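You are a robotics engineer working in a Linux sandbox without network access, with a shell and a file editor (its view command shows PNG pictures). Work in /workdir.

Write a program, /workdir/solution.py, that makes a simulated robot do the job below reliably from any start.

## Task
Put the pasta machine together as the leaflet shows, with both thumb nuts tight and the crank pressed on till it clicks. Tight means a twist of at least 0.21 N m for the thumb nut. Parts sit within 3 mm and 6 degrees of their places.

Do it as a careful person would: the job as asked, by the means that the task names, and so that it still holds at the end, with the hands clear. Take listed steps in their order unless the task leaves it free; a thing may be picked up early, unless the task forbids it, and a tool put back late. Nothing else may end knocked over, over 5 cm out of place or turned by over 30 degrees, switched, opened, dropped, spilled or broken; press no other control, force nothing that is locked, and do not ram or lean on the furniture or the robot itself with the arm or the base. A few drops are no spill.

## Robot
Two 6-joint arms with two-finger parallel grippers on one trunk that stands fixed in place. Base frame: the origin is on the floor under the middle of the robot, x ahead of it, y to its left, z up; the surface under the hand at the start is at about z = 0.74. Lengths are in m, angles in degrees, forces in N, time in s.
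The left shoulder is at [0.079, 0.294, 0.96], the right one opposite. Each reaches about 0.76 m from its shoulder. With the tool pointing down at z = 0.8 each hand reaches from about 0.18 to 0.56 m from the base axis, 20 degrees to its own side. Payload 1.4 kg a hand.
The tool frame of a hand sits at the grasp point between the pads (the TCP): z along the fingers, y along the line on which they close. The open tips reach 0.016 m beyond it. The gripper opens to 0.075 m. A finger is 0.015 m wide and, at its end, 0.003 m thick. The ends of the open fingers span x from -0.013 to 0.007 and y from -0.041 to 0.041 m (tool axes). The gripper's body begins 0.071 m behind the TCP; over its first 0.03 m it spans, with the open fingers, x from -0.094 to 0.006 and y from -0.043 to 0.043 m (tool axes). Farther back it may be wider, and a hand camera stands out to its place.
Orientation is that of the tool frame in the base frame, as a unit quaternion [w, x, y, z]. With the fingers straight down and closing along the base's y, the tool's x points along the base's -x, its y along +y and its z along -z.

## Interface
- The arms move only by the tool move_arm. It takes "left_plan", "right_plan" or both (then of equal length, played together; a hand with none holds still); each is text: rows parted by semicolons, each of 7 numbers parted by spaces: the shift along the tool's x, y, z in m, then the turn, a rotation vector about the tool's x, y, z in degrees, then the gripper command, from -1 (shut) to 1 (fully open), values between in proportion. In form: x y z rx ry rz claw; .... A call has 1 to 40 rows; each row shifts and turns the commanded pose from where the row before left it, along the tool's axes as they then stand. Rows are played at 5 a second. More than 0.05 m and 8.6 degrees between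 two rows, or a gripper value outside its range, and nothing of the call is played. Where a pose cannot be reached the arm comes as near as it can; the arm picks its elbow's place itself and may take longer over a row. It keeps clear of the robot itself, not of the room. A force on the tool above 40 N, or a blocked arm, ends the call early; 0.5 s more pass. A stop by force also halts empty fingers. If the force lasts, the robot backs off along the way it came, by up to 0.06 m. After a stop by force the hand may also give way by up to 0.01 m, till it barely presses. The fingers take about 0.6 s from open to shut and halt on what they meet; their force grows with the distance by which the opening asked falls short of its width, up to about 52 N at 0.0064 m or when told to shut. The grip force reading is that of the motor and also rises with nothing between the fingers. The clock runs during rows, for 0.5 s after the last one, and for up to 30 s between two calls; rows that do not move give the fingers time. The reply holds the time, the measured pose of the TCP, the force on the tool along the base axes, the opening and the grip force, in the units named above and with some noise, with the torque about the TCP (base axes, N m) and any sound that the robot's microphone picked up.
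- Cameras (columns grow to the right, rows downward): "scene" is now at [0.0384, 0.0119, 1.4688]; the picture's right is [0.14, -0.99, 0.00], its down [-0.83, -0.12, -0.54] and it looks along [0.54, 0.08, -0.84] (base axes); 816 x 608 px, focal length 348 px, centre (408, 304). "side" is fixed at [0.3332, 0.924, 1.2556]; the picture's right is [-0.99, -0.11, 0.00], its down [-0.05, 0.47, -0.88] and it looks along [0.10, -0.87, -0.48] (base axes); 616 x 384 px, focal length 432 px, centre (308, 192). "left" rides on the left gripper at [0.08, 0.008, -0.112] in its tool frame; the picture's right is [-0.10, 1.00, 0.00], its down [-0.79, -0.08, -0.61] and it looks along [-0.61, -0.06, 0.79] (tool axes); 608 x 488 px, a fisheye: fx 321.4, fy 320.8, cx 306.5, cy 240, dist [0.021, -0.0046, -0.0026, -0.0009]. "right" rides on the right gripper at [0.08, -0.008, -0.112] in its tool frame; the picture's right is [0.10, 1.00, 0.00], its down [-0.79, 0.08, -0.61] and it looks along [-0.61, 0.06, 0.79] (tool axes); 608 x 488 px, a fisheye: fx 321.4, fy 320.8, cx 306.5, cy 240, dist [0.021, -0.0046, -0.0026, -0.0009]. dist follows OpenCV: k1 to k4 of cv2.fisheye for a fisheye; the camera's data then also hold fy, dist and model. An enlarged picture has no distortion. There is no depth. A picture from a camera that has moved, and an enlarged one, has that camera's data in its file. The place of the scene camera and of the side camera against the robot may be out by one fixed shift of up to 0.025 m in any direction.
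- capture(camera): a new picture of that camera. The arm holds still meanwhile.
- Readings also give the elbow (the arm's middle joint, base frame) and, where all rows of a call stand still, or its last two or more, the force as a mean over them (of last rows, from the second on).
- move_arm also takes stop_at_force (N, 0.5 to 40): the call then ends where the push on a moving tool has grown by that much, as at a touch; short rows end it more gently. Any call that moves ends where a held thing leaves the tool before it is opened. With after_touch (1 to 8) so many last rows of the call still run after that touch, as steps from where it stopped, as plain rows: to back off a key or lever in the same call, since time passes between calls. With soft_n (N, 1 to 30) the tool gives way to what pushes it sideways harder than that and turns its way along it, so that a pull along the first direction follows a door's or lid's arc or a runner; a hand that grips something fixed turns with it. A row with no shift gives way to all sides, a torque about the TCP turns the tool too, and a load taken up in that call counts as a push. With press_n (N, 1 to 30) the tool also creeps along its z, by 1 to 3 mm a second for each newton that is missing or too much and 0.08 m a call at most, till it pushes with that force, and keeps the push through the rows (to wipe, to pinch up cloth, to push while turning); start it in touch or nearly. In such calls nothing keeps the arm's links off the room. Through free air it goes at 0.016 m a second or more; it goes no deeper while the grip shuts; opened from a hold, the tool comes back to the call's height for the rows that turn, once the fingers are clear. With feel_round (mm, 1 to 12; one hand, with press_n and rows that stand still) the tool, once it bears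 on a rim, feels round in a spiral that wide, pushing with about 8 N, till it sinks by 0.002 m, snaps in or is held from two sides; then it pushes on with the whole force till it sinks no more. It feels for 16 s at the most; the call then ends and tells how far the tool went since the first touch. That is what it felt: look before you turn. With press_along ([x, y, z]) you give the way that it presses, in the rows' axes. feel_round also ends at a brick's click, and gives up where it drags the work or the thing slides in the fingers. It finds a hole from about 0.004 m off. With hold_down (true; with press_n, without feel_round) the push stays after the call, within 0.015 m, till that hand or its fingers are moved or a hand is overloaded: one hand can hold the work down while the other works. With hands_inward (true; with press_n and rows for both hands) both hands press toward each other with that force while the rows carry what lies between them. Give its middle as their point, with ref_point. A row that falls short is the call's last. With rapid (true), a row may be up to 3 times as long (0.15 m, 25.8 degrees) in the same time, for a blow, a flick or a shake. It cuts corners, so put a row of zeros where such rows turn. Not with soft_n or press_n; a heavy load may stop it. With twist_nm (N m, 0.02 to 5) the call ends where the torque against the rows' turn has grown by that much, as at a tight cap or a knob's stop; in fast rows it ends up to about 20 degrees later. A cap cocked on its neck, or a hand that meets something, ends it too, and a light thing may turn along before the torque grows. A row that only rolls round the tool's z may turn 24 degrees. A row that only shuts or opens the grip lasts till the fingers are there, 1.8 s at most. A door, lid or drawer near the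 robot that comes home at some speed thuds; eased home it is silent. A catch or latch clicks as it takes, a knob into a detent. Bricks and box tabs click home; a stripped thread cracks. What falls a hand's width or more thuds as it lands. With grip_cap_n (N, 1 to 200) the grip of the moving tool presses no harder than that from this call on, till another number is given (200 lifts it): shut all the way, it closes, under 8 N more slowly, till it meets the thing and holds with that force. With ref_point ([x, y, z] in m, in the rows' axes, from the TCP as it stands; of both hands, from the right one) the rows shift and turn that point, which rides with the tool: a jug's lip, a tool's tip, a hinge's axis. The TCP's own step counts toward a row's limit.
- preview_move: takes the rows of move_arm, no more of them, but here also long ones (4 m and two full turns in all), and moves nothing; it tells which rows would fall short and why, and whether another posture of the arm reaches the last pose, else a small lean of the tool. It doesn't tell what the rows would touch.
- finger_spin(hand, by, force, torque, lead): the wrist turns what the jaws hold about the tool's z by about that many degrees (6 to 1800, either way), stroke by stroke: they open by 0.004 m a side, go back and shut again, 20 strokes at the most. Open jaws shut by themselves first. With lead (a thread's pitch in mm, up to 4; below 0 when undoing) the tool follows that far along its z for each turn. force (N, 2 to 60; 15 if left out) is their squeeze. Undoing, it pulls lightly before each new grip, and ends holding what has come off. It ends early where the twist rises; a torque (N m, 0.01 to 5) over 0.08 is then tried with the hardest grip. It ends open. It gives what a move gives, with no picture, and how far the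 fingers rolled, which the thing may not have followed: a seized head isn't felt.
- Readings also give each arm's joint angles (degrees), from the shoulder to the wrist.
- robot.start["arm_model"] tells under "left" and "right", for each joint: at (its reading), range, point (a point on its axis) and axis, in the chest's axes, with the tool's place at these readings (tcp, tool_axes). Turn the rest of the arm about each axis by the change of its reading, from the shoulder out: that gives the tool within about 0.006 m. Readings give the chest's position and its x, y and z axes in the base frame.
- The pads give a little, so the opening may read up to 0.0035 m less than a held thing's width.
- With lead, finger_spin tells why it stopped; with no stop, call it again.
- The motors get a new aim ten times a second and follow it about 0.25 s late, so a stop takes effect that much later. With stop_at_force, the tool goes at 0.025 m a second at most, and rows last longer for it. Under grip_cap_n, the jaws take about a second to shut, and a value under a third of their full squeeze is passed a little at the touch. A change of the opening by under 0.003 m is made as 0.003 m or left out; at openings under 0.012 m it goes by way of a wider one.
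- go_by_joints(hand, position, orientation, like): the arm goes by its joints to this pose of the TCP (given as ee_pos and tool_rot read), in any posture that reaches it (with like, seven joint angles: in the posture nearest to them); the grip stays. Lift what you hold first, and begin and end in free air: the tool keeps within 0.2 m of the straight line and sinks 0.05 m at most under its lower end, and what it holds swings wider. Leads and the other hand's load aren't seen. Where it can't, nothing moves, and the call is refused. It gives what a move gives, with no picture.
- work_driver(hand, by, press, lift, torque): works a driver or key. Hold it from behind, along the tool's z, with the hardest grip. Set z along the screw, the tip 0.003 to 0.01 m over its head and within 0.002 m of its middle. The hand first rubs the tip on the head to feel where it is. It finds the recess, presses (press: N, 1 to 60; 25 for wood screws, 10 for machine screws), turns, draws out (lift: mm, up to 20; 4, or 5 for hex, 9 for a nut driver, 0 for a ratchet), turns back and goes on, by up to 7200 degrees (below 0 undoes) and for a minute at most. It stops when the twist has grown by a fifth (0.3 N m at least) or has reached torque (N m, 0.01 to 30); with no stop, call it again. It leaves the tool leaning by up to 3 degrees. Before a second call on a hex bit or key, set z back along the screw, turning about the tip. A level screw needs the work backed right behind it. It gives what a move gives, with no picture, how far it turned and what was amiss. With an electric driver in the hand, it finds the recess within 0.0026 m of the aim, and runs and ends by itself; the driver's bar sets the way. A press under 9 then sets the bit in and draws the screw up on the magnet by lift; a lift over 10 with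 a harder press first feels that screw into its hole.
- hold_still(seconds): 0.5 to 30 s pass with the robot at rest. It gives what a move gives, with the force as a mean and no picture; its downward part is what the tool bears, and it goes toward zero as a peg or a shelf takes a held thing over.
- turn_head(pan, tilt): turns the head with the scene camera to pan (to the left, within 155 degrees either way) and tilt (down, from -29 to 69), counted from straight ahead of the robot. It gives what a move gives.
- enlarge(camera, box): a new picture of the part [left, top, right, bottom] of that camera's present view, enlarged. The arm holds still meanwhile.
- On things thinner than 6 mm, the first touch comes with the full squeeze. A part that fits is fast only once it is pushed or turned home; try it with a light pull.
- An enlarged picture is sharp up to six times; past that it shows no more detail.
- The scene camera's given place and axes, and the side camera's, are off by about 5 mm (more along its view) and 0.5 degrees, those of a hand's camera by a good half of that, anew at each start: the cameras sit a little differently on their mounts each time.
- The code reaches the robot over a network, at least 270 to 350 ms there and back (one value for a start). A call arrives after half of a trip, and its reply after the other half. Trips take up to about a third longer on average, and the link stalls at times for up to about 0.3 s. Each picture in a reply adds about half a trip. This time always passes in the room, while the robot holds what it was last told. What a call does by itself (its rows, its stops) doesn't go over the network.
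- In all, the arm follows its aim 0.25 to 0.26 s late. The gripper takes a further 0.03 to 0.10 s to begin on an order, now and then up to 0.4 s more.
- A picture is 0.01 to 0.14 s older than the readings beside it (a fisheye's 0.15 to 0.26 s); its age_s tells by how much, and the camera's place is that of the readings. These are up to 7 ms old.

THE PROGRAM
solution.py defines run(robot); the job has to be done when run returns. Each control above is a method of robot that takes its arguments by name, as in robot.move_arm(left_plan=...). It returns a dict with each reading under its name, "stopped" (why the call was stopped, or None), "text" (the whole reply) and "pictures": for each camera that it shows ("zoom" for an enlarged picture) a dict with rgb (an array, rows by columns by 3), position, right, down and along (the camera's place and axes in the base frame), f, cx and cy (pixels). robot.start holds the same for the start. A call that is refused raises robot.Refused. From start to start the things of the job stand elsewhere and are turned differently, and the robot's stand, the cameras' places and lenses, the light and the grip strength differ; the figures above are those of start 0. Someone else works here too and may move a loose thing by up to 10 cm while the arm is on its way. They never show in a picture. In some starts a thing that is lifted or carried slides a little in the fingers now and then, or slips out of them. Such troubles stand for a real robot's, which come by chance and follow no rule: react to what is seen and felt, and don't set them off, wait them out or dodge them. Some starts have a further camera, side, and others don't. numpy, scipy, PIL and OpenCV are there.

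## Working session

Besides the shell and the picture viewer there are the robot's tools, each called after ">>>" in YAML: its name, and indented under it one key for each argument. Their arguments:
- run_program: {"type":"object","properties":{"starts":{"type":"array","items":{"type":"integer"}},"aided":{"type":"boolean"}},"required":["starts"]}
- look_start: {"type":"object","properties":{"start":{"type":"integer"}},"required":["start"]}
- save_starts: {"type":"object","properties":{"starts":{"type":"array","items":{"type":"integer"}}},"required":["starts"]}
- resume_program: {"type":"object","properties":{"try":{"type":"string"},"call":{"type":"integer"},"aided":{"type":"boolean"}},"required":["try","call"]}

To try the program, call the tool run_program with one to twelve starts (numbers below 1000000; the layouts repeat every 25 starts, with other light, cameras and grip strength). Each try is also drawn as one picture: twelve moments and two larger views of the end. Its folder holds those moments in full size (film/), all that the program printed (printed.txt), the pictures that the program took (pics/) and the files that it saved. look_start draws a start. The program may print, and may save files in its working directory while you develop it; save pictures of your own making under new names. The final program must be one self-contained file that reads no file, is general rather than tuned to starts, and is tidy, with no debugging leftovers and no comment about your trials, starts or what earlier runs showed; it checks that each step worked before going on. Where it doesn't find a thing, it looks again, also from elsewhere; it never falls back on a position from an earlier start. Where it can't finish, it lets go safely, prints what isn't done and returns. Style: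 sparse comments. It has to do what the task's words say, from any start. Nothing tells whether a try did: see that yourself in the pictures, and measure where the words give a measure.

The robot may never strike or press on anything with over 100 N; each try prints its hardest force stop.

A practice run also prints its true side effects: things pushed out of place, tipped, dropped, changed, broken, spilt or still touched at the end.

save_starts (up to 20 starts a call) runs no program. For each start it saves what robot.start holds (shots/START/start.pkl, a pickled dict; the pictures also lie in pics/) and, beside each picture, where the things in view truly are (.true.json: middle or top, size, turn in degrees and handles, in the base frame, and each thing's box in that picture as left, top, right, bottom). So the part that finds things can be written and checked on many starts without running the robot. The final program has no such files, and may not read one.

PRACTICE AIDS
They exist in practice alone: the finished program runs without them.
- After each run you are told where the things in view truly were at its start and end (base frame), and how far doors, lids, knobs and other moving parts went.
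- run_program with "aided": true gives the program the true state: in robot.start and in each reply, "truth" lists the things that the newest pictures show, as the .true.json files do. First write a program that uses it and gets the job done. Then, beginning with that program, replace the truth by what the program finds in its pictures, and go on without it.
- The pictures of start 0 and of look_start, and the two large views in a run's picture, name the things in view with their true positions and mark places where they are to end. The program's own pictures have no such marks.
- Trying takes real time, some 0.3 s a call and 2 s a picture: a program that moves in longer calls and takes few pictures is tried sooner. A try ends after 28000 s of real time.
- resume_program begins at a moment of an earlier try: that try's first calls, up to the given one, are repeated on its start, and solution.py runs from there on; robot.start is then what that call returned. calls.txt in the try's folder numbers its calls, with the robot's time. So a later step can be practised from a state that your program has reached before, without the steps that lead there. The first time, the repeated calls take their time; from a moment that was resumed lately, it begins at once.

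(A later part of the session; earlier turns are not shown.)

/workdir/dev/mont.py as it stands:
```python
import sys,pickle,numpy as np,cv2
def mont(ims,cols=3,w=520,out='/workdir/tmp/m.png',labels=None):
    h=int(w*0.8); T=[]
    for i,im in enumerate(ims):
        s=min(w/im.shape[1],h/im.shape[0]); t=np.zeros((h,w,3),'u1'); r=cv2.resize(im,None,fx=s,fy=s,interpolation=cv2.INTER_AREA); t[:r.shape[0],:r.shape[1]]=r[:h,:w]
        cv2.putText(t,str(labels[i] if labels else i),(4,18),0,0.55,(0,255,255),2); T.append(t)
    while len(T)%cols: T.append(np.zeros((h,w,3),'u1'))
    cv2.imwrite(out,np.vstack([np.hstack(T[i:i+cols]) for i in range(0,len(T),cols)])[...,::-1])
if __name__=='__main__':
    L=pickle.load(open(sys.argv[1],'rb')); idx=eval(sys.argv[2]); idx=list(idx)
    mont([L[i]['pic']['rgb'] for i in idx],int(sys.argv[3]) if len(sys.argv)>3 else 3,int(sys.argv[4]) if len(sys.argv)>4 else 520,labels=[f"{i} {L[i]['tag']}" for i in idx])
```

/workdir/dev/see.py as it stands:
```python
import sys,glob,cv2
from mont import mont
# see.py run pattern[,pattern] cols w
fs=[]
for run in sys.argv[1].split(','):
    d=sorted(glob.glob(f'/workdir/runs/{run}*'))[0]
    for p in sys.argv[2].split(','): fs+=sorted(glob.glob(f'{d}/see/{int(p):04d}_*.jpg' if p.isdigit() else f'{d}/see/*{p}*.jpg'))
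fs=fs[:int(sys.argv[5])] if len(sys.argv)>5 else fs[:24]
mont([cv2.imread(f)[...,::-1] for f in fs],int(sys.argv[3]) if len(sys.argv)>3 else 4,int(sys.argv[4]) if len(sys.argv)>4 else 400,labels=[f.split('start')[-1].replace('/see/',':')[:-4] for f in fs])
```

```bash
cd /workdir; cat src/70_moves.py src/50_scene.py
```

```text
# ---------------------------------------------------------------- getting about


def detours():
    """Changes to the joint angles at both ends of a way: first plain rises, then random swerves."""
    rise, random = np.array([0, -1, 0, 1, 0, 0]), np.random.default_rng(0)
    for heights in sorted(itertools.product((0, 4, 9, 15, 23, 33), repeat=2), key=lambda r: sum(r) + max(r) / 9):
        yield np.outer(heights, rise)
    for size in np.linspace(5, 30, 120):
        yield size * (random.random((2, 1)) * rise + 0.5 * random.normal(size=(2, 6)))


class Mover:
    """Both arms in the scene: free ways, parking, and calibration on the frame."""

    def __init__(self, robot):
        self.link, self.scene = Link(robot), Scene()
        self.arms = [Arm(self.link, "left"), Arm(self.link, "right")]
        self.pan = robot.start["head pan, tilt"][0]

    def surroundings(self, arm, place, others=(), **spacing):
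        held = [arm.load.part] if arm.load else []
        return np.vstack([self.scene.points(place, *held, **spacing), gather(others, place, 0, 1.2), [(0, 0, 9)]])

    def rooms(self, arm, path, points, openings=None):
        """How far the forearm, the hand and its load keep from things along a path."""
        tools, frames, tree, openings = arm.tool_at(path), arm.chain(path), cKDTree(points), sorted(openings or arm.openings())
        room = np.min([tree.query((frames[i] @ np.r_[centre, 1])[:, :3])[0] - r for i, centre, r in BULGES], 0)
        points = points[np.all(np.abs(points - tools[:, :3, 3].mean(0)) < np.ptp(tools[:, :3, 3], axis=0) + 0.25, axis=1)]
        room = np.minimum(room, clearance(tools, *openings, points))
        lowest = extremes(tools, openings[1])[..., 2].min(1)
        if arm.load:
            shape, poses = arm.load.part.kind.shape, tools @ arm.load.pose
            for i, M in enumerate(poses):
                near = points[np.linalg.norm(points - apply(M, shape.middle), axis=1) < shape.size / 2 + 0.03]
                room[i] = min(room[i], shape.distance(apply(inv(M), near)).min(initial=1))
                lowest[i] = min(lowest[i], apply(M, shape.skin(10 * MM))[:, 2].min())
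        return np.minimum(room, lowest - MAT_Z)

    def leeway(self, arm, T, way, points, openings=None):
        """Postures along a straight way from a tool pose, as far as the arm reaches and comes no nearer to things."""
        path, margins = arm.solve(np.array([shift(way * t) @ T for t in np.linspace(0, 1, int(norm(way) / 0.01) + 2)]))
        rooms = self.rooms(arm, path, points, openings)
        good = (margins > min(2, margins[0] - 0.3)) & (rooms > np.minimum(np.maximum.accumulate(rooms), 6 * MM) - 2.5 * MM)
        count = max(np.cumprod(good & (margins > 0.6)).sum(), 1)
        return path[:count], rooms[:count]

    def backed(self, arm, T, way, opening):
        """The posture for a tool pose that is moved along a way as far as may be."""
        arm.joints(T)
        return self.leeway(arm, T, way, self.surroundings(arm, T[:3, 3]), [opening] * 2)[0][-1]

    def withdraw(self, arm, way, within=8 * MM):
        path = self.leeway(arm, arm.pose, way, self.surroundings(arm, arm.pose[:3, 3]), [arm.opening] * 2)[0]
        arm.run(path[1:] if len(path) > 1 else [arm.q], within)

    def way_out(self, arm, q, wanted, others, openings=None):
        """A straight way from a posture to where the hand has room, and the room at both its ends."""
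        T = arm.tool_at(q)
        points = self.surroundings(arm, T[:3, 3], others, far=0.45)
        best, rooms = q[None], self.rooms(arm, q[None], points, openings)
        sideways = spin(2, np.arange(0, 360, 45))[:, :3, 0]
        for way in unit([Z, -T[:3, 2], Z - T[:3, 2], *(sideways + 1.5 * Z), *(sideways + 0.2 * Z)]):
            if rooms[-1] > wanted - 3 * MM:
                break
            path, found = self.leeway(arm, T, 0.12 * way, points, openings)
            end = np.minimum(found, wanted).argmax() + 1
            if found[end - 1] > rooms[-1] + 2 * MM:
                best, rooms = path[:end], found[:end]
        return best, rooms[0], rooms[-1]

    def move(self, arm, goal, within, others=()):
        """Goes by joints: straight out of and into tight places, and raised as far as it takes to pass over things."""
        wanted, best = 0.024 if arm.calibrated else 0.028, (-np.inf, None)
        out, _, leaving = self.way_out(arm, arm.q, wanted, others)
        back, there, arriving = self.way_out(arm, goal, wanted, others, arm.openings()[1:] * 2)
        if there < 0:
            raise Trouble(f"no room for the {arm.name} arm")
        ends, points = np.array([out[-1], back[-1]]), self.surroundings(arm, arm.base, others, near=0, far=1.2)
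        for number, changes in enumerate(detours()):
            swerves = [np.clip(q + change, arm.low + 3, arm.high - 3) for q, change in zip(ends, changes) if change.any()]
            knots = np.array([ends[0], *swerves, ends[1]])
            if arm.margin(knots).min() < min(1, *arm.margin(ends)):
                continue
            path = np.vstack([np.linspace(a, b, int(np.abs((b - a) * [3, 3, 2, 1.2, 1, 1]).max() / 6) + 2)[1:]
                              for a, b in zip(knots, knots[1:])])
            offs = np.linalg.norm(arm.tool_at(path)[:, None, :3, 3] - arm.tool_at(ends)[:, :3, 3], axis=2)
            needed = np.minimum(wanted, (np.array([leaving, arriving]) - 3 * MM + 0.15 * offs).min(1))
            spare = (self.rooms(arm, path, points) - needed).min()
            best = max(best, (spare, swerves), key=lambda entry: entry[0])
            if best[0] > (0 if number < 35 else -3 * MM):
                break
        note("way", arm.name, len(out), leaving / MM, len(back), there / MM, arriving / MM, best[0] / MM, len(best[1]))  #dev
        if best[0] < -0.01:
            raise Trouble(f"no free way for the {arm.name} arm")
        corners = [*out[1:][-1:], *(q for knot in best[1] for q in (knot, knot))]
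        arm.run([*out[1:], *corners, back[-1]], within if len(back) == 1 else max(within, 6 * MM))
        if len(back) > 1:
            arm.run(back[-2::-1], within)

    def travel(self, arm, goal, within=6 * MM):
        for other in self.arms:
            if other is not arm:
                self.park(other)
        self.move(arm, goal, within)

    def park(self, arm, bearing=95, fold=(0, 12, 76)):
        goal = np.clip([self.pan + (bearing if arm.name == "left" else -bearing), *fold, 0, 0], arm.low + 6, arm.high - 6)
        if np.abs(goal - arm.q).max() > 8:
            self.move(arm, goal, 0.03)

    def overview(self, take):
        """A picture from the head, and the arms in it; an arm that hides the mats is moved and painted out."""
        for arm in self.arms:
            self.park(arm)
        picture, shown = take(), []
        view = View(picture)
        centre = np.mean(self.scene.mats, 0)[:3, 3] if self.scene.mats else view.on_plane(view.centre, MAT_Z)[0]
        grid = np.stack(np.meshgrid(np.linspace(-0.17, 0.17, 12), np.linspace(-0.46, 0.46, 30), [0]), -1).reshape(-1, 3)
        eye = view.pose[:3, 3]
        rays = unit(centre + apply(turn(Z, self.pan), grid) - eye)
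        for arm in self.arms:
            if np.mean(trace(arm.bodies(), eye, rays)[3] >= 0) < 0.08:
                shown += arm.bodies()
                continue
            hidden = covered(view, arm.bodies()) > 0
            self.park(arm, -60, (27, -25, 72))
            second = take()["rgb"]
            hidden &= covered(view, arm.bodies()) == 0
            gain = np.median(((picture["rgb"][::8, ::8] + 1.0) / (second[::8, ::8] + 1.0)).reshape(-1, 3), 0)
            picture = {**picture, "rgb": np.where(hidden[..., None], np.uint8(np.clip(second * gain, 0, 255)), picture["rgb"])}
        return picture, shown

    def survey(self):
        if self.scene.frame is None:
            self.find_bench()
        corners = np.c_[np.tile(self.scene.region, (2, 1)), np.repeat([TABLE_Z, TABLE_Z + 0.1], 4)]
        picture, arms = self.overview(lambda: stitch(self.link, corners))
        self.scene.read(View(picture, self.scene.white), arms)

    def locate_frame(self):
        scene = self.scene
        for arm in self.arms:
            self.park(arm)
        view = View(self.link.picture("scene"), scene.white).placed(scene.eye)
        pixels = view.pixels(padded(FRAME, scene.frame, 0.06))
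        box = np.clip([*pixels.min(0), *pixels.max(0)], 0, np.tile(view.image.shape[1::-1], 2))
        view = View(self.link.picture("scene", box), scene.white).placed(scene.eye)
        scene.sight_frame(view)
        show("located", view, [(FRAME, scene.frame)], [], scene.frame[:2, 3] / MM, heading(scene.frame[:3, 0]))  #dev

    def find_bench(self):
        first, tilt = self.link.reading["head pan, tilt"]
        for pan in (0, 0, -20, 20, -45, 45):
            if pan:
                self.link.call("turn_head", pan=first + pan, tilt=tilt)
            self.pan, self.scene = first + pan, Scene()
            if self.scene.find_bench(self.overview(lambda: self.link.picture("scene"))[0]):
                self.pan = heading(self.scene.bench[:3, 0])
                return
        raise Trouble("the frame and the mats were not found")

    def views(self, arm, middle, count):
        """Postures, as unlike each other as may be, from which the hand's camera sees a point."""
        random, n = np.random.default_rng(len(self.scene.failures + self.scene.phantoms)), 6000
        toward = unit(np.c_[random.uniform(-1.3, 1.3, (n, 2)), -np.ones(n)])
        distances = random.uniform(0.23, 0.42, n)
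        right = unit(np.cross(random.normal(size=(n, 3)), toward))
        cameras = np.tile(np.eye(4), (n, 1, 1))
        cameras[:, :3] = np.stack([right, np.cross(toward, right), toward, middle - toward * distances[:, None]], -1)
        tools = cameras @ spin(0, random.uniform(-28, -12, n)) @ spin(1, random.uniform(-15, 15, n)) @ inv(arm.mount)
        q, margins = arm.solve(tools)
        good = (margins > 12) & (extremes(tools, FULL_GAP)[..., 2].min(1) > TABLE_Z + 0.21) & (lean_of(tools) < 60)
        good[good] = clearance(tools[good], FULL_GAP, FULL_GAP, gather(self.scene.fixtures, middle, 0, 0.6)) > 0.025
        q, chosen = q[good], []
        near = np.exp(-8 * distances[good])
        for _ in range(min(count, len(q))):
            apart = [np.linalg.norm((q - other) * [2, 1.5, 1.5, 1, 1.3, 0.6], axis=1) for other in chosen]
            chosen.append(q[np.argmax(near * (np.min(apart, 0) if apart else 1 / (9 + lean_of(tools[good]))))])
        return chosen[:1] + sorted(chosen[1:], key=lambda q: q[5])

    def vantage(self, points, needs):
        """Takes a hand to where its camera best sees some points; gives the arm, and which of them it sees."""
        middle = np.average(points, 0, needs)
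        for arm in sorted(self.arms, key=lambda arm: norm(arm.base - middle)):
            postures = self.views(arm, middle, 12)
            if postures:
                seen = [in_sight(self.scene.bodies(), arm.camera_at(q)[:3, 3], points) for q in postures]
                best = int(np.argmax(seen @ needs * np.r_[1.1, np.ones(len(seen) - 1)]))
                arm.claw = 1.0
                self.travel(arm, postures[best], 0.02)
                return arm, seen[best]
        return None, np.ones(len(points), bool)

    def sight(self, arm, view, hand, reach):
        """The frame's pose as a picture from the hand shows it."""
        scene = self.scene
        others = [hand, *(part.body for part in scene.parts if norm(part.middle - scene.frame[:3, 3]) < 0.3)]
        spread = np.repeat([reach / MM, reach / MM / 5], 3)
        found = refine(view, FRAME, scene.frame, spread, others, reach, max(reach / 9, 1.5 * MM))
        return fit(view, FRAME, found.pose, spread, others, MM, anchor=scene.frame) if reach > 0.012 else found

    def calibrate(self, arm):
        scene, sights, arm.errors = self.scene, [], np.zeros(15)
        arm.tints = arm.tints or [scene.white / scene.white[1]]
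        for q in self.views(arm, apply(scene.frame, FRAME.middle), 8):
            self.travel(arm, q, 0.02)
            self.link.call("hold_still", seconds=0.5)
            view, hand = arm.look(apply(scene.frame, FRAME.corners))
            found = self.sight(arm, view, hand, 0.045 if len(sights) < 4 else 0.015)
            show("cal", view, [(FRAME, found.pose)], [hand], found.support, gap(found.pose, scene.frame))  #dev
            if found.support > 0.4:
                sights.append((arm.q, inv(view.pose) @ found.pose))
                misses = arm.calibrate(sights, FRAME, scene.frame)
        arm.calibrated = len(sights) >= 5 and np.median(np.linalg.norm(misses, axis=1)) < 4
        note("calibrated", arm.name, len(sights), arm.errors[:3] / MM, arm.errors[3:9], arm.errors[9:] / MM, sights and np.linalg.norm(misses, axis=1))  #dev
        if not arm.calibrated:
            scene.failures.append(arm.pose)
            raise Trouble(f"the {arm.name} hand's camera does not agree with the head's")

    def balance(self, arm, view, others):
        """Sets a picture's white by the mats in it, and keeps their tint for the hand's other pictures."""
        size = view.image.shape[1::-1]
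        pixels = np.stack(np.meshgrid(*(np.linspace(8, n - 8, 24) for n in size)), -1).reshape(-1, 2)
        seen = view.shows(pixels) & (self.scene.floor(view.on_plane(pixels, MAT_Z), 0.012) > TABLE_Z)
        seen &= trace(others, view.pose[:3, 3], view.rays(pixels))[3] < 0
        if seen.sum() > 100:
            view.white = np.median(view.colours(pixels[seen]), 0) + 1
            arm.tints.append(view.white / view.white[1])
# ---------------------------------------------------------------- what is where

PARTS = {"guard": 1, "grooved roller": 2, "feed table": 1, "keeper": 2, "drive roller": 1, "smooth roller": 1,
         "block": 4, "gear": 4, "crank": 1, "nut": 2}
FRAME, STAND = SHAPES["frame"], (SHAPES["stand"], np.eye(4))


class Part:
    """A part at a pose, checked if a hand's camera gave it; once it is fitted, seat is its pose in the frame."""

    def __init__(self, kind, M, merit=1.0):
        self.kind, self.pose, self.merit, self.checked, self.seat = kind, M, merit, False, None

    @property
    def body(self):
        return self.kind.shape, self.pose

    @property
    def middle(self):
        return apply(self.pose, self.kind.shape.middle)


def circle(centre, radius):
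    return centre[:2] + radius * spin(2, np.arange(0, 360, 15))[:, :2, 0]


def within(ring, points):
    """Whether points lie in a convex polygon that runs anticlockwise."""
    inward = (np.roll(ring, -1, 0) - ring) @ [[0, 1], [-1, 0]]
    return np.all(points[..., :2] @ inward.T > (ring * inward).sum(1), axis=-1)


def levelled(M):
    return pose(turn(Z, heading(M[:3, 0])), (*M[:2, 3], TABLE_Z))


def in_sight(bodies, eye, points):
    return trace(bodies, eye, unit(points - eye))[0] > np.linalg.norm(points - eye, axis=1)


def grid_over(points, step):
    """The points of a level grid over the extent of some others."""
    return np.stack(np.meshgrid(*map(np.arange, points.min(0)[:2], points.max(0)[:2], [step] * 2)), -1).reshape(-1, 2)


def stitch(link, points, zoom=4):
    """One sharp picture from the head of all that lies between some points, made of enlarged tiles."""
    picture = link.picture("scene")
    size, pixels = np.array(picture["rgb"].shape[1::-1]), View(picture).pixels(points)
    low, high = np.maximum(pixels.min(0), 0).astype(int), np.minimum(pixels.max(0), size).astype(int)
    image = cv2.resize(picture["rgb"][low[1]:high[1], low[0]:high[0]], None, fx=zoom, fy=zoom)
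    whole = {"rgb": image, "f": zoom * picture["f"], "cx": zoom * (picture["cx"] - low[0]),
             "cy": zoom * (picture["cy"] - low[1]), **{k: picture[k] for k in ("position", "right", "down", "along")}}
    base, cuts = image.copy(), [np.linspace(a, b, int(np.ceil((b - a) * 3.6 / n)) + 1) for a, b, n in zip(low, high, size)]
    for (left, right), (top, bottom) in itertools.product(*(zip(c, c[1:]) for c in cuts)):
        tile = link.picture("scene", np.clip([left - 1, top - 1, right + 1, bottom + 1], 0, np.tile(size, 2)))
        k = whole["f"] / tile["f"]
        A = np.c_[k * np.eye(2), [whole[c] - 0.5 - k * (tile[c] - 0.5) for c in ("cx", "cy")]]
        under = cv2.warpAffine(base, A, tile["rgb"].shape[1::-1], flags=cv2.WARP_INVERSE_MAP, borderMode=cv2.BORDER_REPLICATE)
        gain = np.median(((under[::4, ::4] + 1.0) / (tile["rgb"][::4, ::4] + 1.0)).reshape(-1, 3), 0)
        cv2.warpAffine(np.uint8(np.clip(tile["rgb"] * gain, 0, 255)), A, image.shape[1::-1], image,
                       cv2.INTER_LINEAR, cv2.BORDER_TRANSPARENT)
    return whole


class Scene:
    def __init__(self):
        self.frame, self.eye, self.white, self.bench, self.region = [None] * 5
        self.mats, self.fixtures, self.parts, self.phantoms, self.failures = [], [STAND], [], [], []
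        self.cloth, self.bare, self.cradles, self.dropped = np.zeros((0, 3)), None, [], []

    def floor(self, xy, inset=0.0):
        xy = np.asarray(xy)[..., :2]
        on = [np.all(np.abs((xy - M[:2, 3]) @ M[:2, :2]) < SHAPES["mat"].hi[:2] - inset, axis=-1) for M in self.mats]
        return np.where(np.any(on, axis=0), MAT_Z, TABLE_Z)

    def gap_under(self, kind, M):
        """How far a part seems to lie above what it rests on, if the arm's own error can account for that."""
        skin = apply(M, kind.shape.skin())
        height = (skin[:, 2] - self.floor(skin, 4 * MM)).min()
        height -= kind.lift * (height > kind.lift - 4.5 * MM)
        return height * (-8 * MM < height < 5 * MM)

    def set_frame(self, F):
        self.frame = levelled(F)
        for part in self.fitted():
            part.pose = self.frame @ part.seat

    def fitted(self):
        return [part for part in self.parts if part.seat is not None]

    def machine(self, F, without=None):
        """The frame with the parts that sit squarely in it as one shape, and the other fitted parts as bodies."""
        parts = [part for part in self.fitted() if part is not without]
        square = [part for part in parts if part.kind.name not in ("gear", "nut", "crank")]
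        solids = [Moved(solid, part.seat[:3, 3]) for part in square for solid in part.kind.shape.solids]
        return Shape(FRAME.solids + solids), [(part.kind.shape, F @ part.seat) for part in parts if part not in square]

    def assembly(self):
        return [(FRAME, self.frame), *(part.body for part in self.fitted())]

    def on_machine(self, shape, M):
        return distance_to(self.assembly(), apply(M, shape.skin())) < 5 * MM

    def lose(self, part):
        self.parts.remove(part)
        self.dropped.append(part.kind)

    def strays(self, view, kind, others):
        """The pose, if any, at which a picture shows a dropped part on the machine."""
        merit, M = perched(view, kind, self.assembly(), others) if kind in self.dropped else (0, None)
        return [M] if merit > 0.2 else []

    def loose(self, kind=None):
        return [part for part in self.parts if part.seat is None and kind in (None, part.kind)]

    def bodies(self, *without):
        frame = [] if self.frame is None else [(FRAME, self.frame)]
        return [*frame, *self.fixtures, *(part.body for part in self.parts if part not in without)]

    def points(self, centre, *without, near=0.075, far=0.32):
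        """Points on everything round a place: dense near it, sparse farther off."""
        return gather(self.bodies(*without), centre, near, far, self.cloth)

    def shunned(self, tools):
        """The cost of tool poses for being like ones that have failed."""
        costs = np.zeros(len(tools))
        for T in self.failures:
            apart = np.linalg.norm((tools - T)[:, :3] * [1, 1, 1, 25], axis=(1, 2))
            costs += 6 * (1 - ramp(apart, 0.2, 0.9))
        return costs

    def find_bench(self, picture):
        """Finds the frame, the leaflet and the mats in a picture from the head."""
        view = View(picture)
        centre = view.on_plane(view.centre, MAT_Z)[0, :2]
        view.white = self.white = mat_colour(view, centre, [STAND])
        frames = search(view, KINDS["frame"], 1, circle(centre, 0.6), lambda xy: TABLE_Z, [STAND], 2)
        if not frames or frames[0][0] < 0.25:
            return False
        self.frame, self.fixtures = levelled(frames[0][1]), [STAND]
        leaflets = search(view, KINDS["leaflet"], 1, circle(2 * centre, 0.7), lambda xy: TABLE_Z, self.bodies(), 2)
        self.fixtures += [(SHAPES["leaflet"], M) for merit, M in leaflets[:1] if merit > 0.4]
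        mats = find_mats(view, self.frame[:2, 3], self.bodies())
        self.mats = sorted((M for _, M in mats), key=lambda M: heading(M[:3, 3]))
        self.bench = turn(Z, heading(self.mats[1][:3, 3] - self.mats[0][:3, 3]) - 90)
        self.region = self.outline((0.06, 0.15), 0.15)
        return min(score for score, _ in mats) > 0.55

    def outline(self, before, beyond):
        """The rectangle round both mats, widened on its near and right sides and on the other two."""
        corners = np.vstack([apply(inv(self.bench) @ M, SHAPES["mat"].corners) for M in self.mats])[:, :2]
        (x0, y0), (x1, y1) = corners.min(0) - before, corners.max(0) + beyond
        return np.array([(x0, y0), (x1, y0), (x1, y1), (x0, y1)]) @ self.bench[:2, :2].T

    def level(self, view):
        """Sets the head camera right by the frame, which stands flat on the table, and by the robot's own stand."""
        found = refine(view, FRAME, self.frame, (15, 15, 15, 1, 1, 2), self.fixtures, 0.02, 4 * MM).pose
        eye = levelled(found) @ inv(found) @ view.pose
        stand = refine(view.placed(eye), *STAND, (12, 12, 1, 0.2, 0.2, 0.5), (), 0.025, 4 * MM)
        back = shift(-stand.pose[0, 3] * X * (stand.support > 0.7 and stand.length > 15))
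        self.frame, self.eye = back @ levelled(found), back @ eye
        right = view.placed(self.eye)

        def carried(shape, M, blur):
            M = pose(M, right.on_plane(view.pixels(M[:3, 3]), TABLE_Z)[0])
            return fit(right, shape, M, (4, 4, 0.3, 0.2, 0.2, 1), [STAND, (FRAME, self.frame)], blur).pose

        self.mats = [levelled(carried(SHAPES["mat"], M, 3 * MM)) for M in self.mats]
        self.fixtures[1:] = [(shape, carried(shape, M, 5 * MM)) for shape, M in self.fixtures[1:]]

    def read(self, view, arms):
        """Finds the frame and the loose parts anew in a sharp picture from the head."""
        if self.eye is None:
            self.level(view)
        view, before, self.parts = view.placed(self.eye), self.loose(), self.fitted()
        self.sight_frame(view)
        for name, count in PARTS.items():
            self.parts += [p for p in before if p.kind.name == name and p.checked and self.unmoved(view, p, arms)]
            count -= sum(part.kind.name == name for part in self.parts)
            if count > 0:
                self.collect(view, KINDS[name], count, arms, [p.pose for p in before if p.kind.name == name])
        self.map_table(view, arms)
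        self.cradles = self.cradles or [(part.kind, part.pose) for part in self.parts if part.kind.lift]
        show_survey(self, view)  #dev

    def unmoved(self, view, part, others):
        """Whether a picture shows a part where it was, or cannot show that place."""
        known = [*self.bodies(), *others]
        shown = in_sight(known, view.pose[:3, 3], apply(part.pose, part.kind.shape.skin()))
        return shown.mean() < 0.6 or seen_again(view, *part.body, known)[1] is part.pose

    def sight_frame(self, view):
        machine, others = self.machine(self.frame)
        found = refine(view, machine, self.frame, (20, 20, 0.5, 0.2, 0.2, 8), self.fixtures + others, 0.03, 4 * MM)
        if found.support < 0.35:
            frames = search(view, KINDS["frame"], 1, self.region, lambda xy: TABLE_Z, self.fixtures, 1)
            found = found._replace(pose=frames[0][1]) if frames and frames[0][0] > 0.2 else found
        self.set_frame(found.pose)

    def collect(self, view, kind, count, others, hints):
        """Adds the best finds of a kind; the more often they have proved false, the clearer they must be."""
        hints = hints + self.strays(view, kind, others)
        found = search(view, kind, count, self.region, self.floor, [*self.bodies(), *others], 8, hints, partial(self.trust, kind))
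        least = min(0.17 + 0.04 * sum(kind is other for other, _ in self.phantoms), 0.29)
        self.parts += [Part(kind, M, merit) for merit, M in found[:count] if merit > least]

    def remoteness(self, kind, points):
        """How far points lie from the mats, or from the frame if such a part has been dropped."""
        places = [(SHAPES["mat"], M) for M in self.mats] + [(FRAME, self.frame)] * (kind in self.dropped)
        return np.min([shape.bound.distance(apply(inv(M), points)) for shape, M in places], 0).clip(0)

    def trust(self, kind, M):
        """A find counts for less far from the mats, and where a hand has looked for it in vain."""
        middle = apply(M, kind.shape.middle)
        vain = sum(kind is other and norm(middle - place) < 0.015 for other, place in self.phantoms)
        return (1 - 0.25 * ramp(self.remoteness(kind, [middle])[0], 0.03, 0.15)) * 0.5 ** vain * plausibility(kind.shape, M) ** 2

    def map_table(self, view, arms):
        """Notes where the cloth lies, and where the table is bare and level."""
        grain, small = 2 * MM, view.halved(2)
        points, colours, seen = plan_view(small, self.region.mean(0), 0.7, grain, self.bodies() + arms)
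        inside = [within(ring, points) for ring in (self.outline((0, 0.35), 0.3), self.outline((-0.005, 0.04), 0.04))]
        logs = np.log(colours / view.white + 0.1)
        blue = (seen & inside[0] & (logs[..., 2] - logs[..., 0] > 0.4))[::4, ::4]
        self.cloth = np.vstack([points[::4, ::4][blue] + height * Z for height in (0.005, 0.025)])
        busy = np.abs(cv2.GaussianBlur(logs, (0, 0), 0.8) - cv2.GaussianBlur(logs, (0, 0), 4)).max(2) > 0.13
        step = cv2.morphologyEx(np.float32(self.floor(points)), cv2.MORPH_GRADIENT, np.ones((3, 3))) > MM
        self.bare = (seen & inside[1] & ~busy & ~step, points[0, 0, :2], grain)

    def bare_room(self, without, avoid):
        """A function that tells how far points lie inside the bare stretches of the table."""
        bare, origin, grain = self.bare

        def cells(xy):
            return tuple(np.clip((xy[..., :2] - origin) / grain + 0.5, 0, len(bare) - 1).astype(int).T[::-1])

        bare = np.uint8(bare)
        bare[cells(gather([body for body in self.bodies(without) if body is not STAND], self.frame[:3, 3], 0, 1))] = 0
        margin = apply(self.frame, Box((-150, 150), (-115, 115), (0, 1), RED).skin(3 * MM))
        bare[cells(margin)] = 0
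        for place in avoid:
            cv2.circle(bare, [int(v) for v in cells(place)[::-1]], int(0.12 / grain), 0, -1)
        room = cv2.distanceTransform(bare, cv2.DIST_L2, 5) * grain
        return lambda xy: room[cells(xy)].T


def gather(bodies, centre, near, far, extra=np.zeros((0, 3))):
    found = [extra[np.linalg.norm(extra - centre, axis=1) < far]]
    for shape, M in bodies:
        distance = shape.bound.distance(apply(inv(M), [centre]))[0]
        for spacing, low, high in ((3 * MM, 0, near), (10 * MM, near, far)):
            if distance < high:
                points = apply(M, shape.skin(spacing * (1 + (shape.size > 0.4))))
                distances = np.linalg.norm(points - centre, axis=1)
                found.append(points[(distances >= low) & (distances < high) & (points[:, 2] > TABLE_Z + MM)])
    return np.vstack(found)
```

```bash
cd /workdir; grep -nE "SETBACK|plan |stand |pulled|aside|brace|press" runs/044_start105/log.txt | cut -c1-200 | awk 'NR>0' | head -150
```

```text
42:59 stand [476.37] 94.15 4.43 [0.43 0.07] -90.30
46:66 pulled 0 12 10.41 0.61 1.71 9.52 11.00 5.00 13.90 [14.20 -5.20 -8.50] None
47:67 pulled 3 12 11.61 2.99 1.73 -0.16 11.39 5.95 16.20 [8.50 -0.10 -11.70] None
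48:68 pulled 6 12 15.83 6.87 2.47 1.34 11.77 5.94 20.40 [-0.70 6.40 -8.50] None
49:69 pulled 9 12 9.76 2.39 5.03 12.32 11.93 6.07 14.50 [8.40 5.90 -12.40] None
52:75 MARK pulled t=174 real=389 cpu=88
53:75 stand [88.66] 88.66 0 [0.45 0.07] -98.95
54:75 plan lower front roller [0.59 0.43 0.77] 0.55 (0 53) False
81:105 plan lower back roller [0.46 0.40 0.77] 1.54 (0 132) False
109:136 plan lower front gear [0.39 0.35 0.76] 1.20 (0 12) False
122:150 SETBACK let fall
123:150 SETBACK the gear has slipped out of the hand
130:160 plan lower back gear [0.40 0.15 0.76] 7.56 (0 30) False
154:182 plan lower front gear [0.38 0.45 0.76] 2.94 (0 14) False
178:204 plan upper back roller [0.52 0.42 0.77] 0.59 (0 53) False
203:230 plan upper front roller [0.65 0.44 0.77] 1.24 (0 55) False
233:262 plan upper back gear [0.39 0.40 0.76] 1.19 (0 12) False
276:300 plan upper front gear [0.37 0.50 0.77] 1.60 (0 12) False
300:322 plan front gear side block [0.40 -0.08 0.75] 18.66 (1 25) True
304:326 SETBACK the block lies otherwise than planned for
309:334 plan front crank side block [0.45 -0.24 0.76] 1.83 (1 141) False
333:359 plan back crank side block [0.37 -0.16 0.76] 1.84 (1 141) False
360:387 aside block inf (0 0)
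361:387 aside block inf (0 0)
362:387 SETBACK no way to fit the front gear side block
367:395 stand [79.19] 68.64 9.35 [0.42 0.07] 95.99
370:402 pulled 0 7 23.32 4.64 2.25 30.91 11.00 5.00 12.40 [-16.10 4.40 -12.00] None
371:403 pulled 3 7 15.36 1.81 3.32 -10.92 11.22 8.09 17.80 [-13.90 6.50 -12.00] None
372:404 pulled 6 7 10.99 2.99 3.39 -4.68 11.13 7.00 19.10 [-7.70 2.00 -11.20] None
375:410 MARK pulled t=838 real=1565 cpu=292
376:410 stand [96.21] 73.55 7.97 [0.41 0.07] 92.63
379:419 pulled 0 3 7.87 5.54 0.86 17.89 11.00 5.00 15.00 [-3.20 -1.30 -12.60] None
380:420 pulled 2 3 6.21 4.29 1.50 14.79 11.64 6.79 15.30 [-7.90 -3.80 -12.00] None
383:426 MARK pulled t=872 real=1610 cpu=298
384:426 stand [96.60] 68.63 8.33 [0.41 0.07] 93.53
387:433 pulled 0 3 7.50 5.15 1.62 17.02 11.00 5.00 15.10 [-11.00 3.90 -11.50] None
388:434 pulled 2 3 5.86 4.11 2.45 14.09 11.41 6.70 15.60 [-6.70 -5.60 -13.10] None
391:440 MARK pulled t=903 real=1651 cpu=304
392:440 stand [96.32] 68.46 8.61 [0.41 0.07] 94.05
395:447 pulled 0 3 7.01 5.02 1.06 16.07 11.00 5.00 15.30 [-6.80 0.70 -11.40] None
396:448 pulled 2 3 5.92 4.29 1.64 14.47 11.58 6.61 15.40 [-7.20 -3.00 -11.90] None
399:454 MARK pulled t=935 real=1696 cpu=309
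400:454 stand [96.80] 67.21 9.06 [0.41 0.07] 94.78
403:460 pulled 0 3 7.53 4.82 1.05 15.90 11.00 5.00 15.10 [-7.50 0.20 -11.20] None
406:466 MARK pulled t=964 real=1741 cpu=315
407:466 stand [96.99] 67.22 9.87 [0.41 0.07] 95.77
410:473 pulled 0 3 10.34 4.91 1.28 19.08 11.00 5.00 15.10 [-8.30 0.40 -11.50] None
413:479 MARK pulled t=994 real=1785 cpu=321
414:479 plan front gear side block [0.40 -0.08 0.75] 19.08 (0 16) True
426:499 plan front gear side block [0.63 -0.11 0.75] 32.00 (1 22) True
439:519 plan front gear side block [0.43 -0.35 0.76] 16.87 (1 10) True
451:537 plan front gear side block [0.43 -0.35 0.76] 2.04 (1 141) False
476:563 plan back gear side block [0.46 0.39 0.76] 6.01 (0 62) False
490:579 SETBACK let fall
491:579 SETBACK the block has slipped out of the hand
498:589 plan back gear side block [0.45 0.12 0.88] 2.80 (0 79) False
522:616 plan gear side keeper [0.64 -0.17 0.76] 1.57 (1 86) False
536:638 SETBACK let fall
537:638 SETBACK the keeper has slipped out of the hand
544:648 plan gear side keeper [0.42 0.10 0.89] 0.32 (0 92) False
569:674 plan crank side keeper [0.63 -0.24 0.76] 1.65 (1 86) False
594:701 plan gear side nut [0.38 0.25 0.75] 1.33 (0 2) False
643:761 plan crank side nut [0.36 -0.33 0.76] 4.22 (1 2) False
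676:827 plan guard [0.65 -0.34 0.82] 42.43 (1 16) True
688:852 plan guard [0.68 0.08 0.81] 14.83 (0 49) True
701:873 plan guard [0.50 0.41 0.82] 1.41 (0 4) False
728:903 SETBACK no way to fit the feed table
733:911 stand [23.15] 23.15 0 [0.47 0.07] -53.16
736:913 SETBACK no way to fit the feed table
741:921 stand [23.15] 23.15 0 [0.47 0.07] -53.15
744:923 SETBACK no way to fit the feed table
749:931 stand [23.16] 23.16 0 [0.47 0.07] -53.14
752:933 SETBACK no way to fit the feed table
757:941 stand [23.15] 23.15 0 [0.47 0.07] -53.16
760:943 SETBACK no way to fit the feed table
765:951 stand [23.15] 23.15 0 [0.47 0.07] -53.16
768:953 SETBACK no way to fit the feed table
774:961 stand [23.15] 23.15 0 [0.47 0.07] -53.15
775:961 plan crank [0.49 -0.34 0.76] 7.11 (1 3) False
780:971 SETBACK the right arm was stopped: stopped in row 4 (right hand): the held thing left the tool; the commanded pose is now the measured one
781:971 SETBACK the crank has slipped out of the hand
805:998 plan crank [0.49 -0.33 0.76] 11.44 (1 8) False
845:1048 SETBACK no free way for the left arm
853:1067 SETBACK no free way for the left arm
861:1086 SETBACK no free way for the left arm
869:1104 SETBACK no free way for the left arm
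```

```bash
cd /workdir; sed -n 298,366p runs/044_start105/log.txt | cut -c1-220 | grep -vE " way | peck | at grip | gripped | lifted | hover | held | aim | shove | home| shortfall| seated"; ls runs/044_start105/see | awk -F_ '$1>=320 && $1<=396'; rm -f tmp/m.png; cd dev; python3 see.py 044_start105 "032*_spot* 033*_survey* 038*_spot* 039*_survey*" 2 800
```

```text
322 MARK upper front gear t=644 real=1182 cpu=221
322 plan front gear side block [0.40 -0.08 0.75] 18.66 (1 25) True
326 SEE spot block 0.53 0.70 [-0.69 -0.34 -0.50] 1.86
326 SETBACK the block lies otherwise than planned for
334 SURVEY [449.06 67.75] -99.01 guar0.58 feed0.91 keep0.72 keep0.60 bloc0.53 bloc0.86 bloc0.82 bloc0.79 cran0.35 nut0.67 nut0.65
334 MARK surveyed t=665 real=1274 cpu=247
334 LOOSE gear
334 plan front crank side block [0.45 -0.24 0.76] 1.83 (1 141) False
336 SEE spot block 0.73 0.73 [-1.64 -1.60 -0.67] 0.88
343 MARK taken t=704 real=1299 cpu=249
359 MARK front crank side block t=725 real=1328 cpu=250
359 plan back crank side block [0.37 -0.16 0.76] 1.84 (1 141) False
361 SEE spot block 0.75 0.73 [-1.84 2.00 0.00] 1.10
367 MARK taken t=737 real=1340 cpu=252
385 MARK back crank side block t=761 real=1373 cpu=253
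387 SEE spot block 0.54 0.56 [-0.88 4.06 1.75] 2.36
387 aside block inf (0 0)
387 aside block inf (0 0)
395 SURVEY [449.07 67.73] -99.01 guar0.58 feed0.91 keep0.72 keep0.60 bloc0.81 bloc0.47 cran0.35 nut0.67 nut0.65
395 MARK surveyed t=781 real=1508 cpu=288
395 LOOSE gear
0322_seated.jpg
0322_seated.pkl
0326_spot.jpg
0326_spot.pkl
0334_survey.jpg
0336_spot.jpg
0336_spot.pkl
0343_held.jpg
0343_held.pkl
0347_aim.jpg
0347_aim.pkl
0347_held.jpg
0347_held.pkl
0351_aim.jpg
0351_aim.pkl
0351_held.jpg
0351_held.pkl
0355_aim.jpg
0355_aim.pkl
0355_held.jpg
0355_held.pkl
0359_seated.jpg
0359_seated.pkl
0361_spot.jpg
0361_spot.pkl
0367_held.jpg
0367_held.pkl
0370_aim.jpg
0370_aim.pkl
0370_held.jpg
0370_held.pkl
0376_aim.jpg
0376_aim.pkl
0376_held.jpg
0376_held.pkl
0381_aim.jpg
0381_aim.pkl
0381_held.jpg
0381_held.pkl
0385_seated.jpg
0385_seated.pkl
0387_spot.jpg
0387_spot.pkl
0395_survey.jpgTraceback (most recent call last):
  File "/workdir/dev/see.py", line 9, in <module>
    mont([cv2.imread(f)[...,::-1] for f in fs],int(sys.argv[3]) if len(sys.argv)>3 else 4,int(sys.argv[4]) if len(sys.argv)>4 else 400,labels=[f.split('start')[-1].replace('/see/',':')[:-4] for f in fs])
    ~~~~^^^^^^^^^^^^^^^^^^^^^^^^^^^^^^^^^^^^^^^^^^^^^^^^^^^^^^^^^^^^^^^^^^^^^^^^^^^^^^^^^^^^^^^^^^^^^^^^^^^^^^^^^^^^^^^^^^^^^^^^^^^^^^^^^^^^^^^^^^^^^^^^^^^^^^^^^^^^^^^^^^^^^^^^^^^^^^^^^^^^^^^^^^^^^^^^^^^
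  File "/workdir/dev/mont.py", line 8, in mont
    cv2.imwrite(out,np.vstack([np.hstack(T[i:i+cols]) for i in range(0,len(T),cols)])[...,::-1])
                    ~~~~~~~~~^^^^^^^^^^^^^^^^^^^^^^^^^^^^^^^^^^^^^^^^^^^^^^^^^^^^^^^^
    return _nx.concatenate(arrs, 0, dtype=dtype, casting=casting)
           ~~~~~~~~~~~~~~~^^^^^^^^^^^^^^^^^^^^^^^^^^^^^^^^^^^^^^^
ValueError: need at least one array to concatenate
```

```bash
cd /workdir; cat dev/lib.py | head -150; cat dev/harness.py
```

```text
import sys,glob,pickle,json,time,os
def note(*a,**k): pass
show=show_survey=mark=track=note
for _f in sorted(glob.glob(os.environ.get('SRC','/workdir/src')+'/*.py')): exec(compile(open(_f).read(),_f,'exec'))
np.set_printoptions(precision=4, suppress=True, linewidth=170)
from mont import mont
def load(p): return pickle.load(open(p,'rb'))
def truth(s):
    seen={}
    for c in ['scene','left','right','side']:
        try: t=json.load(open(f'/workdir/shots/{s%25}/pics/000_{c}.true.json'))
        except: continue
        for th in t['things']: seen[(th['name'],tuple(th['centre']))]=th
    return list(seen.values())
def true_frame(s):
    t=[t for t in truth(s) if 'frame' in t['name']][0]; return pose(turn(Z,t['yaw']),[*t['centre'][:2],0.74])
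def draw(view,items,k=1,others=(),gamma=1,box=None):
    x0,y0,x1,y1=[int(x) for x in box] if box is not None else (0,0,*view.image.shape[1::-1]); x0=max(x0,0); y0=max(y0,0)
    im=view.image[y0:y1,x0:x1]; im=cv2.resize((255*(im/255).clip(0,1)**gamma).astype('u1'),None,fx=k,fy=k,interpolation=cv2.INTER_CUBIC)
    for i,(sh,M) in enumerate(items):
        o=outline(view,sh,M,[x for j,x in enumerate(items) if j!=i]+list(others),step=4/k)
        for p,w in zip(o.pixels,o.weights): cv2.circle(im,tuple(np.round(((p-[x0,y0]+.5)*k-.5)*16).astype(int)),12,(0,255,0) if w>.5 else (0,220,255),-1,cv2.LINE_AA,4)
    return im
def closeup(view,sh,M,w=400,others=(),gamma=.7,pad=.15):
    c=view.pixels(apply(M,sh.corners)); lo,hi=c.min(0),c.max(0); h=max(hi[0]-lo[0],(hi[1]-lo[1])/.8)*(.5+pad); m=(lo+hi)/2
    H,W=view.image.shape[:2]; m=np.clip(m,0,[W,H]); h=min(h,2000)
    return draw(view,[(sh,M)],w/2/h,others,gamma,[m[0]-h,m[1]-.8*h,m[0]+h,m[1]+.8*h])
def mosaic(s):
    """stitched 4x picture of a parked survey"""
    f=glob.glob(f'/workdir/runs/013_start{s}/log.pkl') or glob.glob(f'/workdir/runs/007_start{s}/log.pkl'); L=[l['pic'] for l in load(f[0]) if l['cam']=='scene']; p=L[0]; k=4
    im=cv2.resize(p['rgb'],None,fx=k,fy=k,interpolation=cv2.INTER_CUBIC); out={**p,'f':p['f']*k,'cx':p['cx']*k,'cy':p['cy']*k}
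    base=im.copy()
    for t in sorted(L[1:],key=lambda t:t['f']):
        a=out['f']/t['f']; A=np.array([[a,0,out['cx']-.5-a*(t['cx']-.5)],[0,a,out['cy']-.5-a*(t['cy']-.5)]])
        old=cv2.warpAffine(base,A,t['rgb'].shape[1::-1],flags=cv2.WARP_INVERSE_MAP|cv2.INTER_LINEAR,borderMode=cv2.BORDER_REPLICATE)[::4,::4]+1.; gain=np.median((old/(t['rgb'][::4,::4]+1.)).reshape(-1,3),0)
        cv2.warpAffine((t['rgb']*gain).clip(0,255).astype('u1'),A,im.shape[1::-1],im,cv2.INTER_LINEAR,cv2.BORDER_TRANSPARENT)
    out['rgb']=im; return p,out
import copyreg
def _kind(n): return KINDS[n]
def _shape(n): return SHAPES[n]
copyreg.pickle(Kind,lambda k:(_kind,(k.name,)))
def _red_shape(s):
    for n,x in SHAPES.items():
        if x is s: return _shape,(n,)
    return Shape,(s.solids,s.roughness/MM,s.berth/MM)
copyreg.pickle(Shape,_red_shape)
def sheet(files,cols=2,w=1000,h=520):
    ims=[cv2.resize(cv2.imread(f),(w,h),interpolation=cv2.INTER_AREA) for f in files]
    while len(ims)%cols: ims.append(ims[0]*0)
    cv2.imwrite('/workdir/tmp/m.png',np.vstack([np.hstack(ims[i:i+cols]) for i in range(0,len(ims),cols)]))
class FakeRobot:
    def __init__(s,n): s.start=load(f'/workdir/shots/{n}/start.pkl')
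def fake(n):
    link=Link(FakeRobot(n)); sc=load(f'/workdir/data/scene{n}.pkl'); sc.cradles=[(p.kind,p.pose) for p in sc.parts if p.kind.round and p.kind.name!='nut']
    return sc,[Arm(link,'left'),Arm(link,'right')]
LAYOUTS=list(range(25))
def _view(d,shape):
    v=View.__new__(View); v.__dict__.update(d); v.image=np.broadcast_to(np.float32(0),shape); v.cache={}; return v
copyreg.pickle(View,lambda v:(_view,({k:x for k,x in vars(v).items() if k not in('image','cache')},v.image.shape)))
def rundir(k): return k if '/' in str(k) else sorted(glob.glob(f'/workdir/runs/{k}*'))[0]
def seen(run,n,name=''):
    """(view, record) of a logged fit"""
    d=rundir(run); rec=load(sorted(glob.glob(f'{d}/see/{n:04d}_{name}*.pkl'))[0]); return View(pic(d,rec['pic']),rec['white'],True).placed(rec['pose']),rec
def pic(run,n):
    d=load(f'{rundir(run)}/raw/{n}.pkl'); d['rgb']=cv2.imdecode(d['rgb'],1); return d
def filepic(f):
    d=json.load(open(f+'.json')); d['rgb']=cv2.imread(f+'.png')[...,::-1].copy(); return d
def _copy(s):
    v=View.__new__(View); v.__dict__.update(s.__dict__); return v
View.__copy__=_copy

def tracks(run):
    out=[]
    with open(rundir(run)+'/track.pkl','rb') as f:
        while True:
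            try: out.append(pickle.load(f))
            except EOFError: return out
def refresh(job):
    """re-make the steps of a pickled job after the sources changed"""
    new=rated_steps()
    for a,b in zip(itertools.chain(*job.steps),itertools.chain(*new)):
        b.part=a.part; b.fast=getattr(a,"fast",a.part is not None and b.label!="crank")
        if a.part is not None: a.part.seat=pose(a.part.seat,b.pose[:3,3])
    job.scene.__dict__.setdefault("failures",[]); job.scene.__dict__.setdefault("dropped",[]); job.__dict__.setdefault("recovered",0); job.link.__dict__.setdefault("clicks",0); job.__dict__.setdefault("placed",True); job.__dict__.setdefault("surveyed",True); job.gears=[s for s in itertools.chain(*new) if s.label in [g.label for g in getattr(job,"gears",[t for t in itertools.chain(*new) if t.kind.name=="gear"])]]
    for a in job.arms:
        if not hasattr(a,'tints'): a.tints=[a.white/a.white[1]]
    for p in job.scene.parts: p.__dict__.setdefault('checked',False)
    job.steps=new; job.scene.set_frame(job.scene.frame)
View.glare=False
def remount(job,step):
    arm=[a for a in job.arms if a.load][0]; part=arm.load.part; best=[]
    for seat in [s for s in job.steps[step] if s.part is None and s.kind is part.kind]:
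        g=job.goal(seat,part); i=job.arms.index(arm)
        k=int(np.argmin([min(norm(G-S@inv(arm.load.pose)) for S in part.kind.turns) for G in GRIPS[part.kind.name].tools]))
        best.append((g.holds[i,k],seat,g,(i,k)))
    c,seat,g,hold=min(best,key=lambda b:b[0]); note('cost',c); return arm,seat,g.best(hold)
def restitch(run,n,scene):
    """the stitched survey picture that ended at call n"""
    d=rundir(run); L=[l.split()[:2] for l in open(d+'/raw.txt')]; L={int(a):b for a,b in L}; k=n
    while L.get(k)!='enlarge': k-=1
    while L.get(k)=='enlarge': k-=1
    class Lk:
        i=k-1
        def picture(s,*a): s.i+=1; return pic(d,s.i)
    corners=np.c_[np.tile(scene.region,(2,1)),np.repeat([TABLE_Z,TABLE_Z+0.1],4)]
    return View(stitch(Lk(),corners),scene.white).placed(scene.eye)
def job_at(run,n):
    d=rundir(run); cks=sorted(int(f.split('/')[-1][:-4]) for f in glob.glob(d+'/ck/*.pkl')); return load(f'{d}/ck/{max([c for c in cks if c<=n] or cks[:1])}.pkl')[0]
import os; os.environ.setdefault('OPENBLAS_NUM_THREADS','1'); os.environ.setdefault('OMP_NUM_THREADS','1')
import lib, traceback, resource
from lib import *
cv2.setNumThreads(1)
S=dict(n=0,t=0,k=0); T0=time.time()
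def fmt(x):
    if isinstance(x,(float,np.floating)): return f'{x:.4g}' if abs(x)<.1 else f'{x:.2f}'
    if isinstance(x,np.ndarray): return '['+' '.join(f'{v:.2f}' if isinstance(v,(float,np.floating)) else str(v) for v in x.ravel())+']'
    if isinstance(x,(tuple,list)): return '('+' '.join(map(fmt,x))+')'
    return str(x)
def note(*a): LOG.write(f"{S['n']} "+' '.join(map(fmt,a))+'\n'); LOG.flush()
def show(name,view,items,others=(),*a):
    note('SEE',name,*a); k=min(1.5,800/max(view.image.shape))
    cv2.imwrite(f"see/{S['n']:04d}_{name}.jpg",draw(view,items,k,others,.75)[...,::-1])
    pickle.dump(dict(pose=view.pose,white=view.white,items=items,others=list(others),pic=S.get('pic')),open(f"see/{S['n']:04d}_{name}.pkl",'wb'))
def show_survey(sc,v):
    note('SURVEY',sc.frame[:2,3]*1e3,heading(sc.frame[:3,0]),*[f'{p.kind.name[:4]}{p.merit:.2f}' for p in sc.loose()])
    im=draw(v,[p.body for p in sc.parts]+[(FRAME,sc.frame)],.75,sc.fixtures,.75); cv2.imwrite(f"see/{S['n']:04d}_survey.jpg",im[...,::-1])
def mark(job,label='',**k):
    note('MARK',label,f"t={S['t']:.0f} real={time.time()-T0:.0f} cpu={time.process_time():.0f}"); pickle.dump((job,k),open(f"ck/{S['n']}.pkl",'wb'))
def track(a):
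    with open('track.pkl','ab') as f: pickle.dump(dict(n=S['n'],t=S['t'],name=a.name,cmd=a.command.copy(),read=a.read.copy(),q=a.q,pose=a.pose,sag=a.sag.copy(),w=np.r_[a.value('ft_force'),a.value('ft_torque')],gap=a.opening,grip=float(a.value('finger_force'))),f)
lib.track=track
lib.note,lib.show,lib.show_survey,lib.mark=note,show,show_survey,mark
class Counting:
    def __init__(s,rb): s.rb=rb; s.start=rb.start; s.Refused=rb.Refused
    def __getattr__(s,name):
        f=getattr(s.rb,name)
        def g(**k):
            S['n']+=1
            try: r=f(**k)
            except s.rb.Refused as e: note('REFUSED',name,e); raise
            S['t']=r.get('time',S['t']); S['r']=r
            if r.get('pictures') and name in('capture','enlarge'):
                p=dict(list(r['pictures'].values())[0]); p['rgb']=cv2.imencode('.png',p['rgb'],[cv2.IMWRITE_PNG_COMPRESSION,1])[1]; pickle.dump(p,open(f"raw/{S['n']}.pkl",'wb')); S['pic']=S['n']
            RAW.write(f"{S['n']} {name} { {a:(b if not isinstance(b,str) else b.count(';')+1) for a,b in k.items()} } | "+' '.join(f'{a}={r[a]}' for a in r if a not in KNOWN and r[a] is not None)+'\n'); RAW.flush()
            return r
        return g
KNOWN={'text','pictures','arm_model','truth','chest position','chest axes','head pan, tilt'}|{f'{h}_{k}' for h in('left','right') for k in('ee_pos','tool_rot','ft_force','ft_torque','finger_gap','finger_force','joint angles','elbow')}
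def run(robot,main,resume):
    global LOG,RAW
    for d in('see','ck','raw'): os.makedirs(d,exist_ok=True)
    LOG=open('log.txt','w'); RAW=open('raw.txt','w'); rb=Counting(robot); copyreg.pickle(Counting,lambda c:(int,(0,))); extra={}
    if resume:
        S['n']=int(resume[1]); job,extra=load(f'/workdir/runs/{resume[0]}/ck/{resume[1]}.pkl'); job.link.robot=rb; job.__class__=getattr(lib,'Job',lib.Handler)
    else: job=getattr(lib,'Job',lib.Handler)(rb)
    g=dict(vars(lib)); g.update(extra); g['S']=S; exec(main,g)
    try: g['main'](job)
    except Exception: note(traceback.format_exc()); print(traceback.format_exc()[-700:])
    (note if os.path.exists(f"ck/{S['n']}.pkl") else mark)(*(() if os.path.exists(f"ck/{S['n']}.pkl") else (job,)),'end'); note('mem',resource.getrusage(resource.RUSAGE_SELF).ru_maxrss//1024)
```

```bash
cd /workdir/dev; cat see.py; rm -f ../tmp/m.png; python3 see.py 044_start105 "0326_spot* 0387_spot* 0334_survey* 0911_survey*" 2 800; ls ../tmp/m.png
```

```text
import sys,glob,cv2
from mont import mont
# see.py run pattern[,pattern] cols w
fs=[]
for run in sys.argv[1].split(','):
    d=sorted(glob.glob(f'/workdir/runs/{run}*'))[0]
    for p in sys.argv[2].split(','): fs+=sorted(glob.glob(f'{d}/see/{int(p):04d}_*.jpg' if p.isdigit() else f'{d}/see/*{p}*.jpg'))
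fs=fs[:int(sys.argv[5])] if len(sys.argv)>5 else fs[:24]
mont([cv2.imread(f)[...,::-1] for f in fs],int(sys.argv[3]) if len(sys.argv)>3 else 4,int(sys.argv[4]) if len(sys.argv)>4 else 400,labels=[f.split('start')[-1].replace('/see/',':')[:-4] for f in fs])Traceback (most recent call last):
  File "/workdir/dev/see.py", line 9, in <module>
    mont([cv2.imread(f)[...,::-1] for f in fs],int(sys.argv[3]) if len(sys.argv)>3 else 4,int(sys.argv[4]) if len(sys.argv)>4 else 400,labels=[f.split('start')[-1].replace('/see/',':')[:-4] for f in fs])
    ~~~~^^^^^^^^^^^^^^^^^^^^^^^^^^^^^^^^^^^^^^^^^^^^^^^^^^^^^^^^^^^^^^^^^^^^^^^^^^^^^^^^^^^^^^^^^^^^^^^^^^^^^^^^^^^^^^^^^^^^^^^^^^^^^^^^^^^^^^^^^^^^^^^^^^^^^^^^^^^^^^^^^^^^^^^^^^^^^^^^^^^^^^^^^^^^^^^^^^^
  File "/workdir/dev/mont.py", line 8, in mont
    cv2.imwrite(out,np.vstack([np.hstack(T[i:i+cols]) for i in range(0,len(T),cols)])[...,::-1])
                    ~~~~~~~~~^^^^^^^^^^^^^^^^^^^^^^^^^^^^^^^^^^^^^^^^^^^^^^^^^^^^^^^^
    return _nx.concatenate(arrs, 0, dtype=dtype, casting=casting)
           ~~~~~~~~~~~~~~~^^^^^^^^^^^^^^^^^^^^^^^^^^^^^^^^^^^^^^^
ValueError: need at least one array to concatenate
ls: cannot access '../tmp/m.png': No such file or directory
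```

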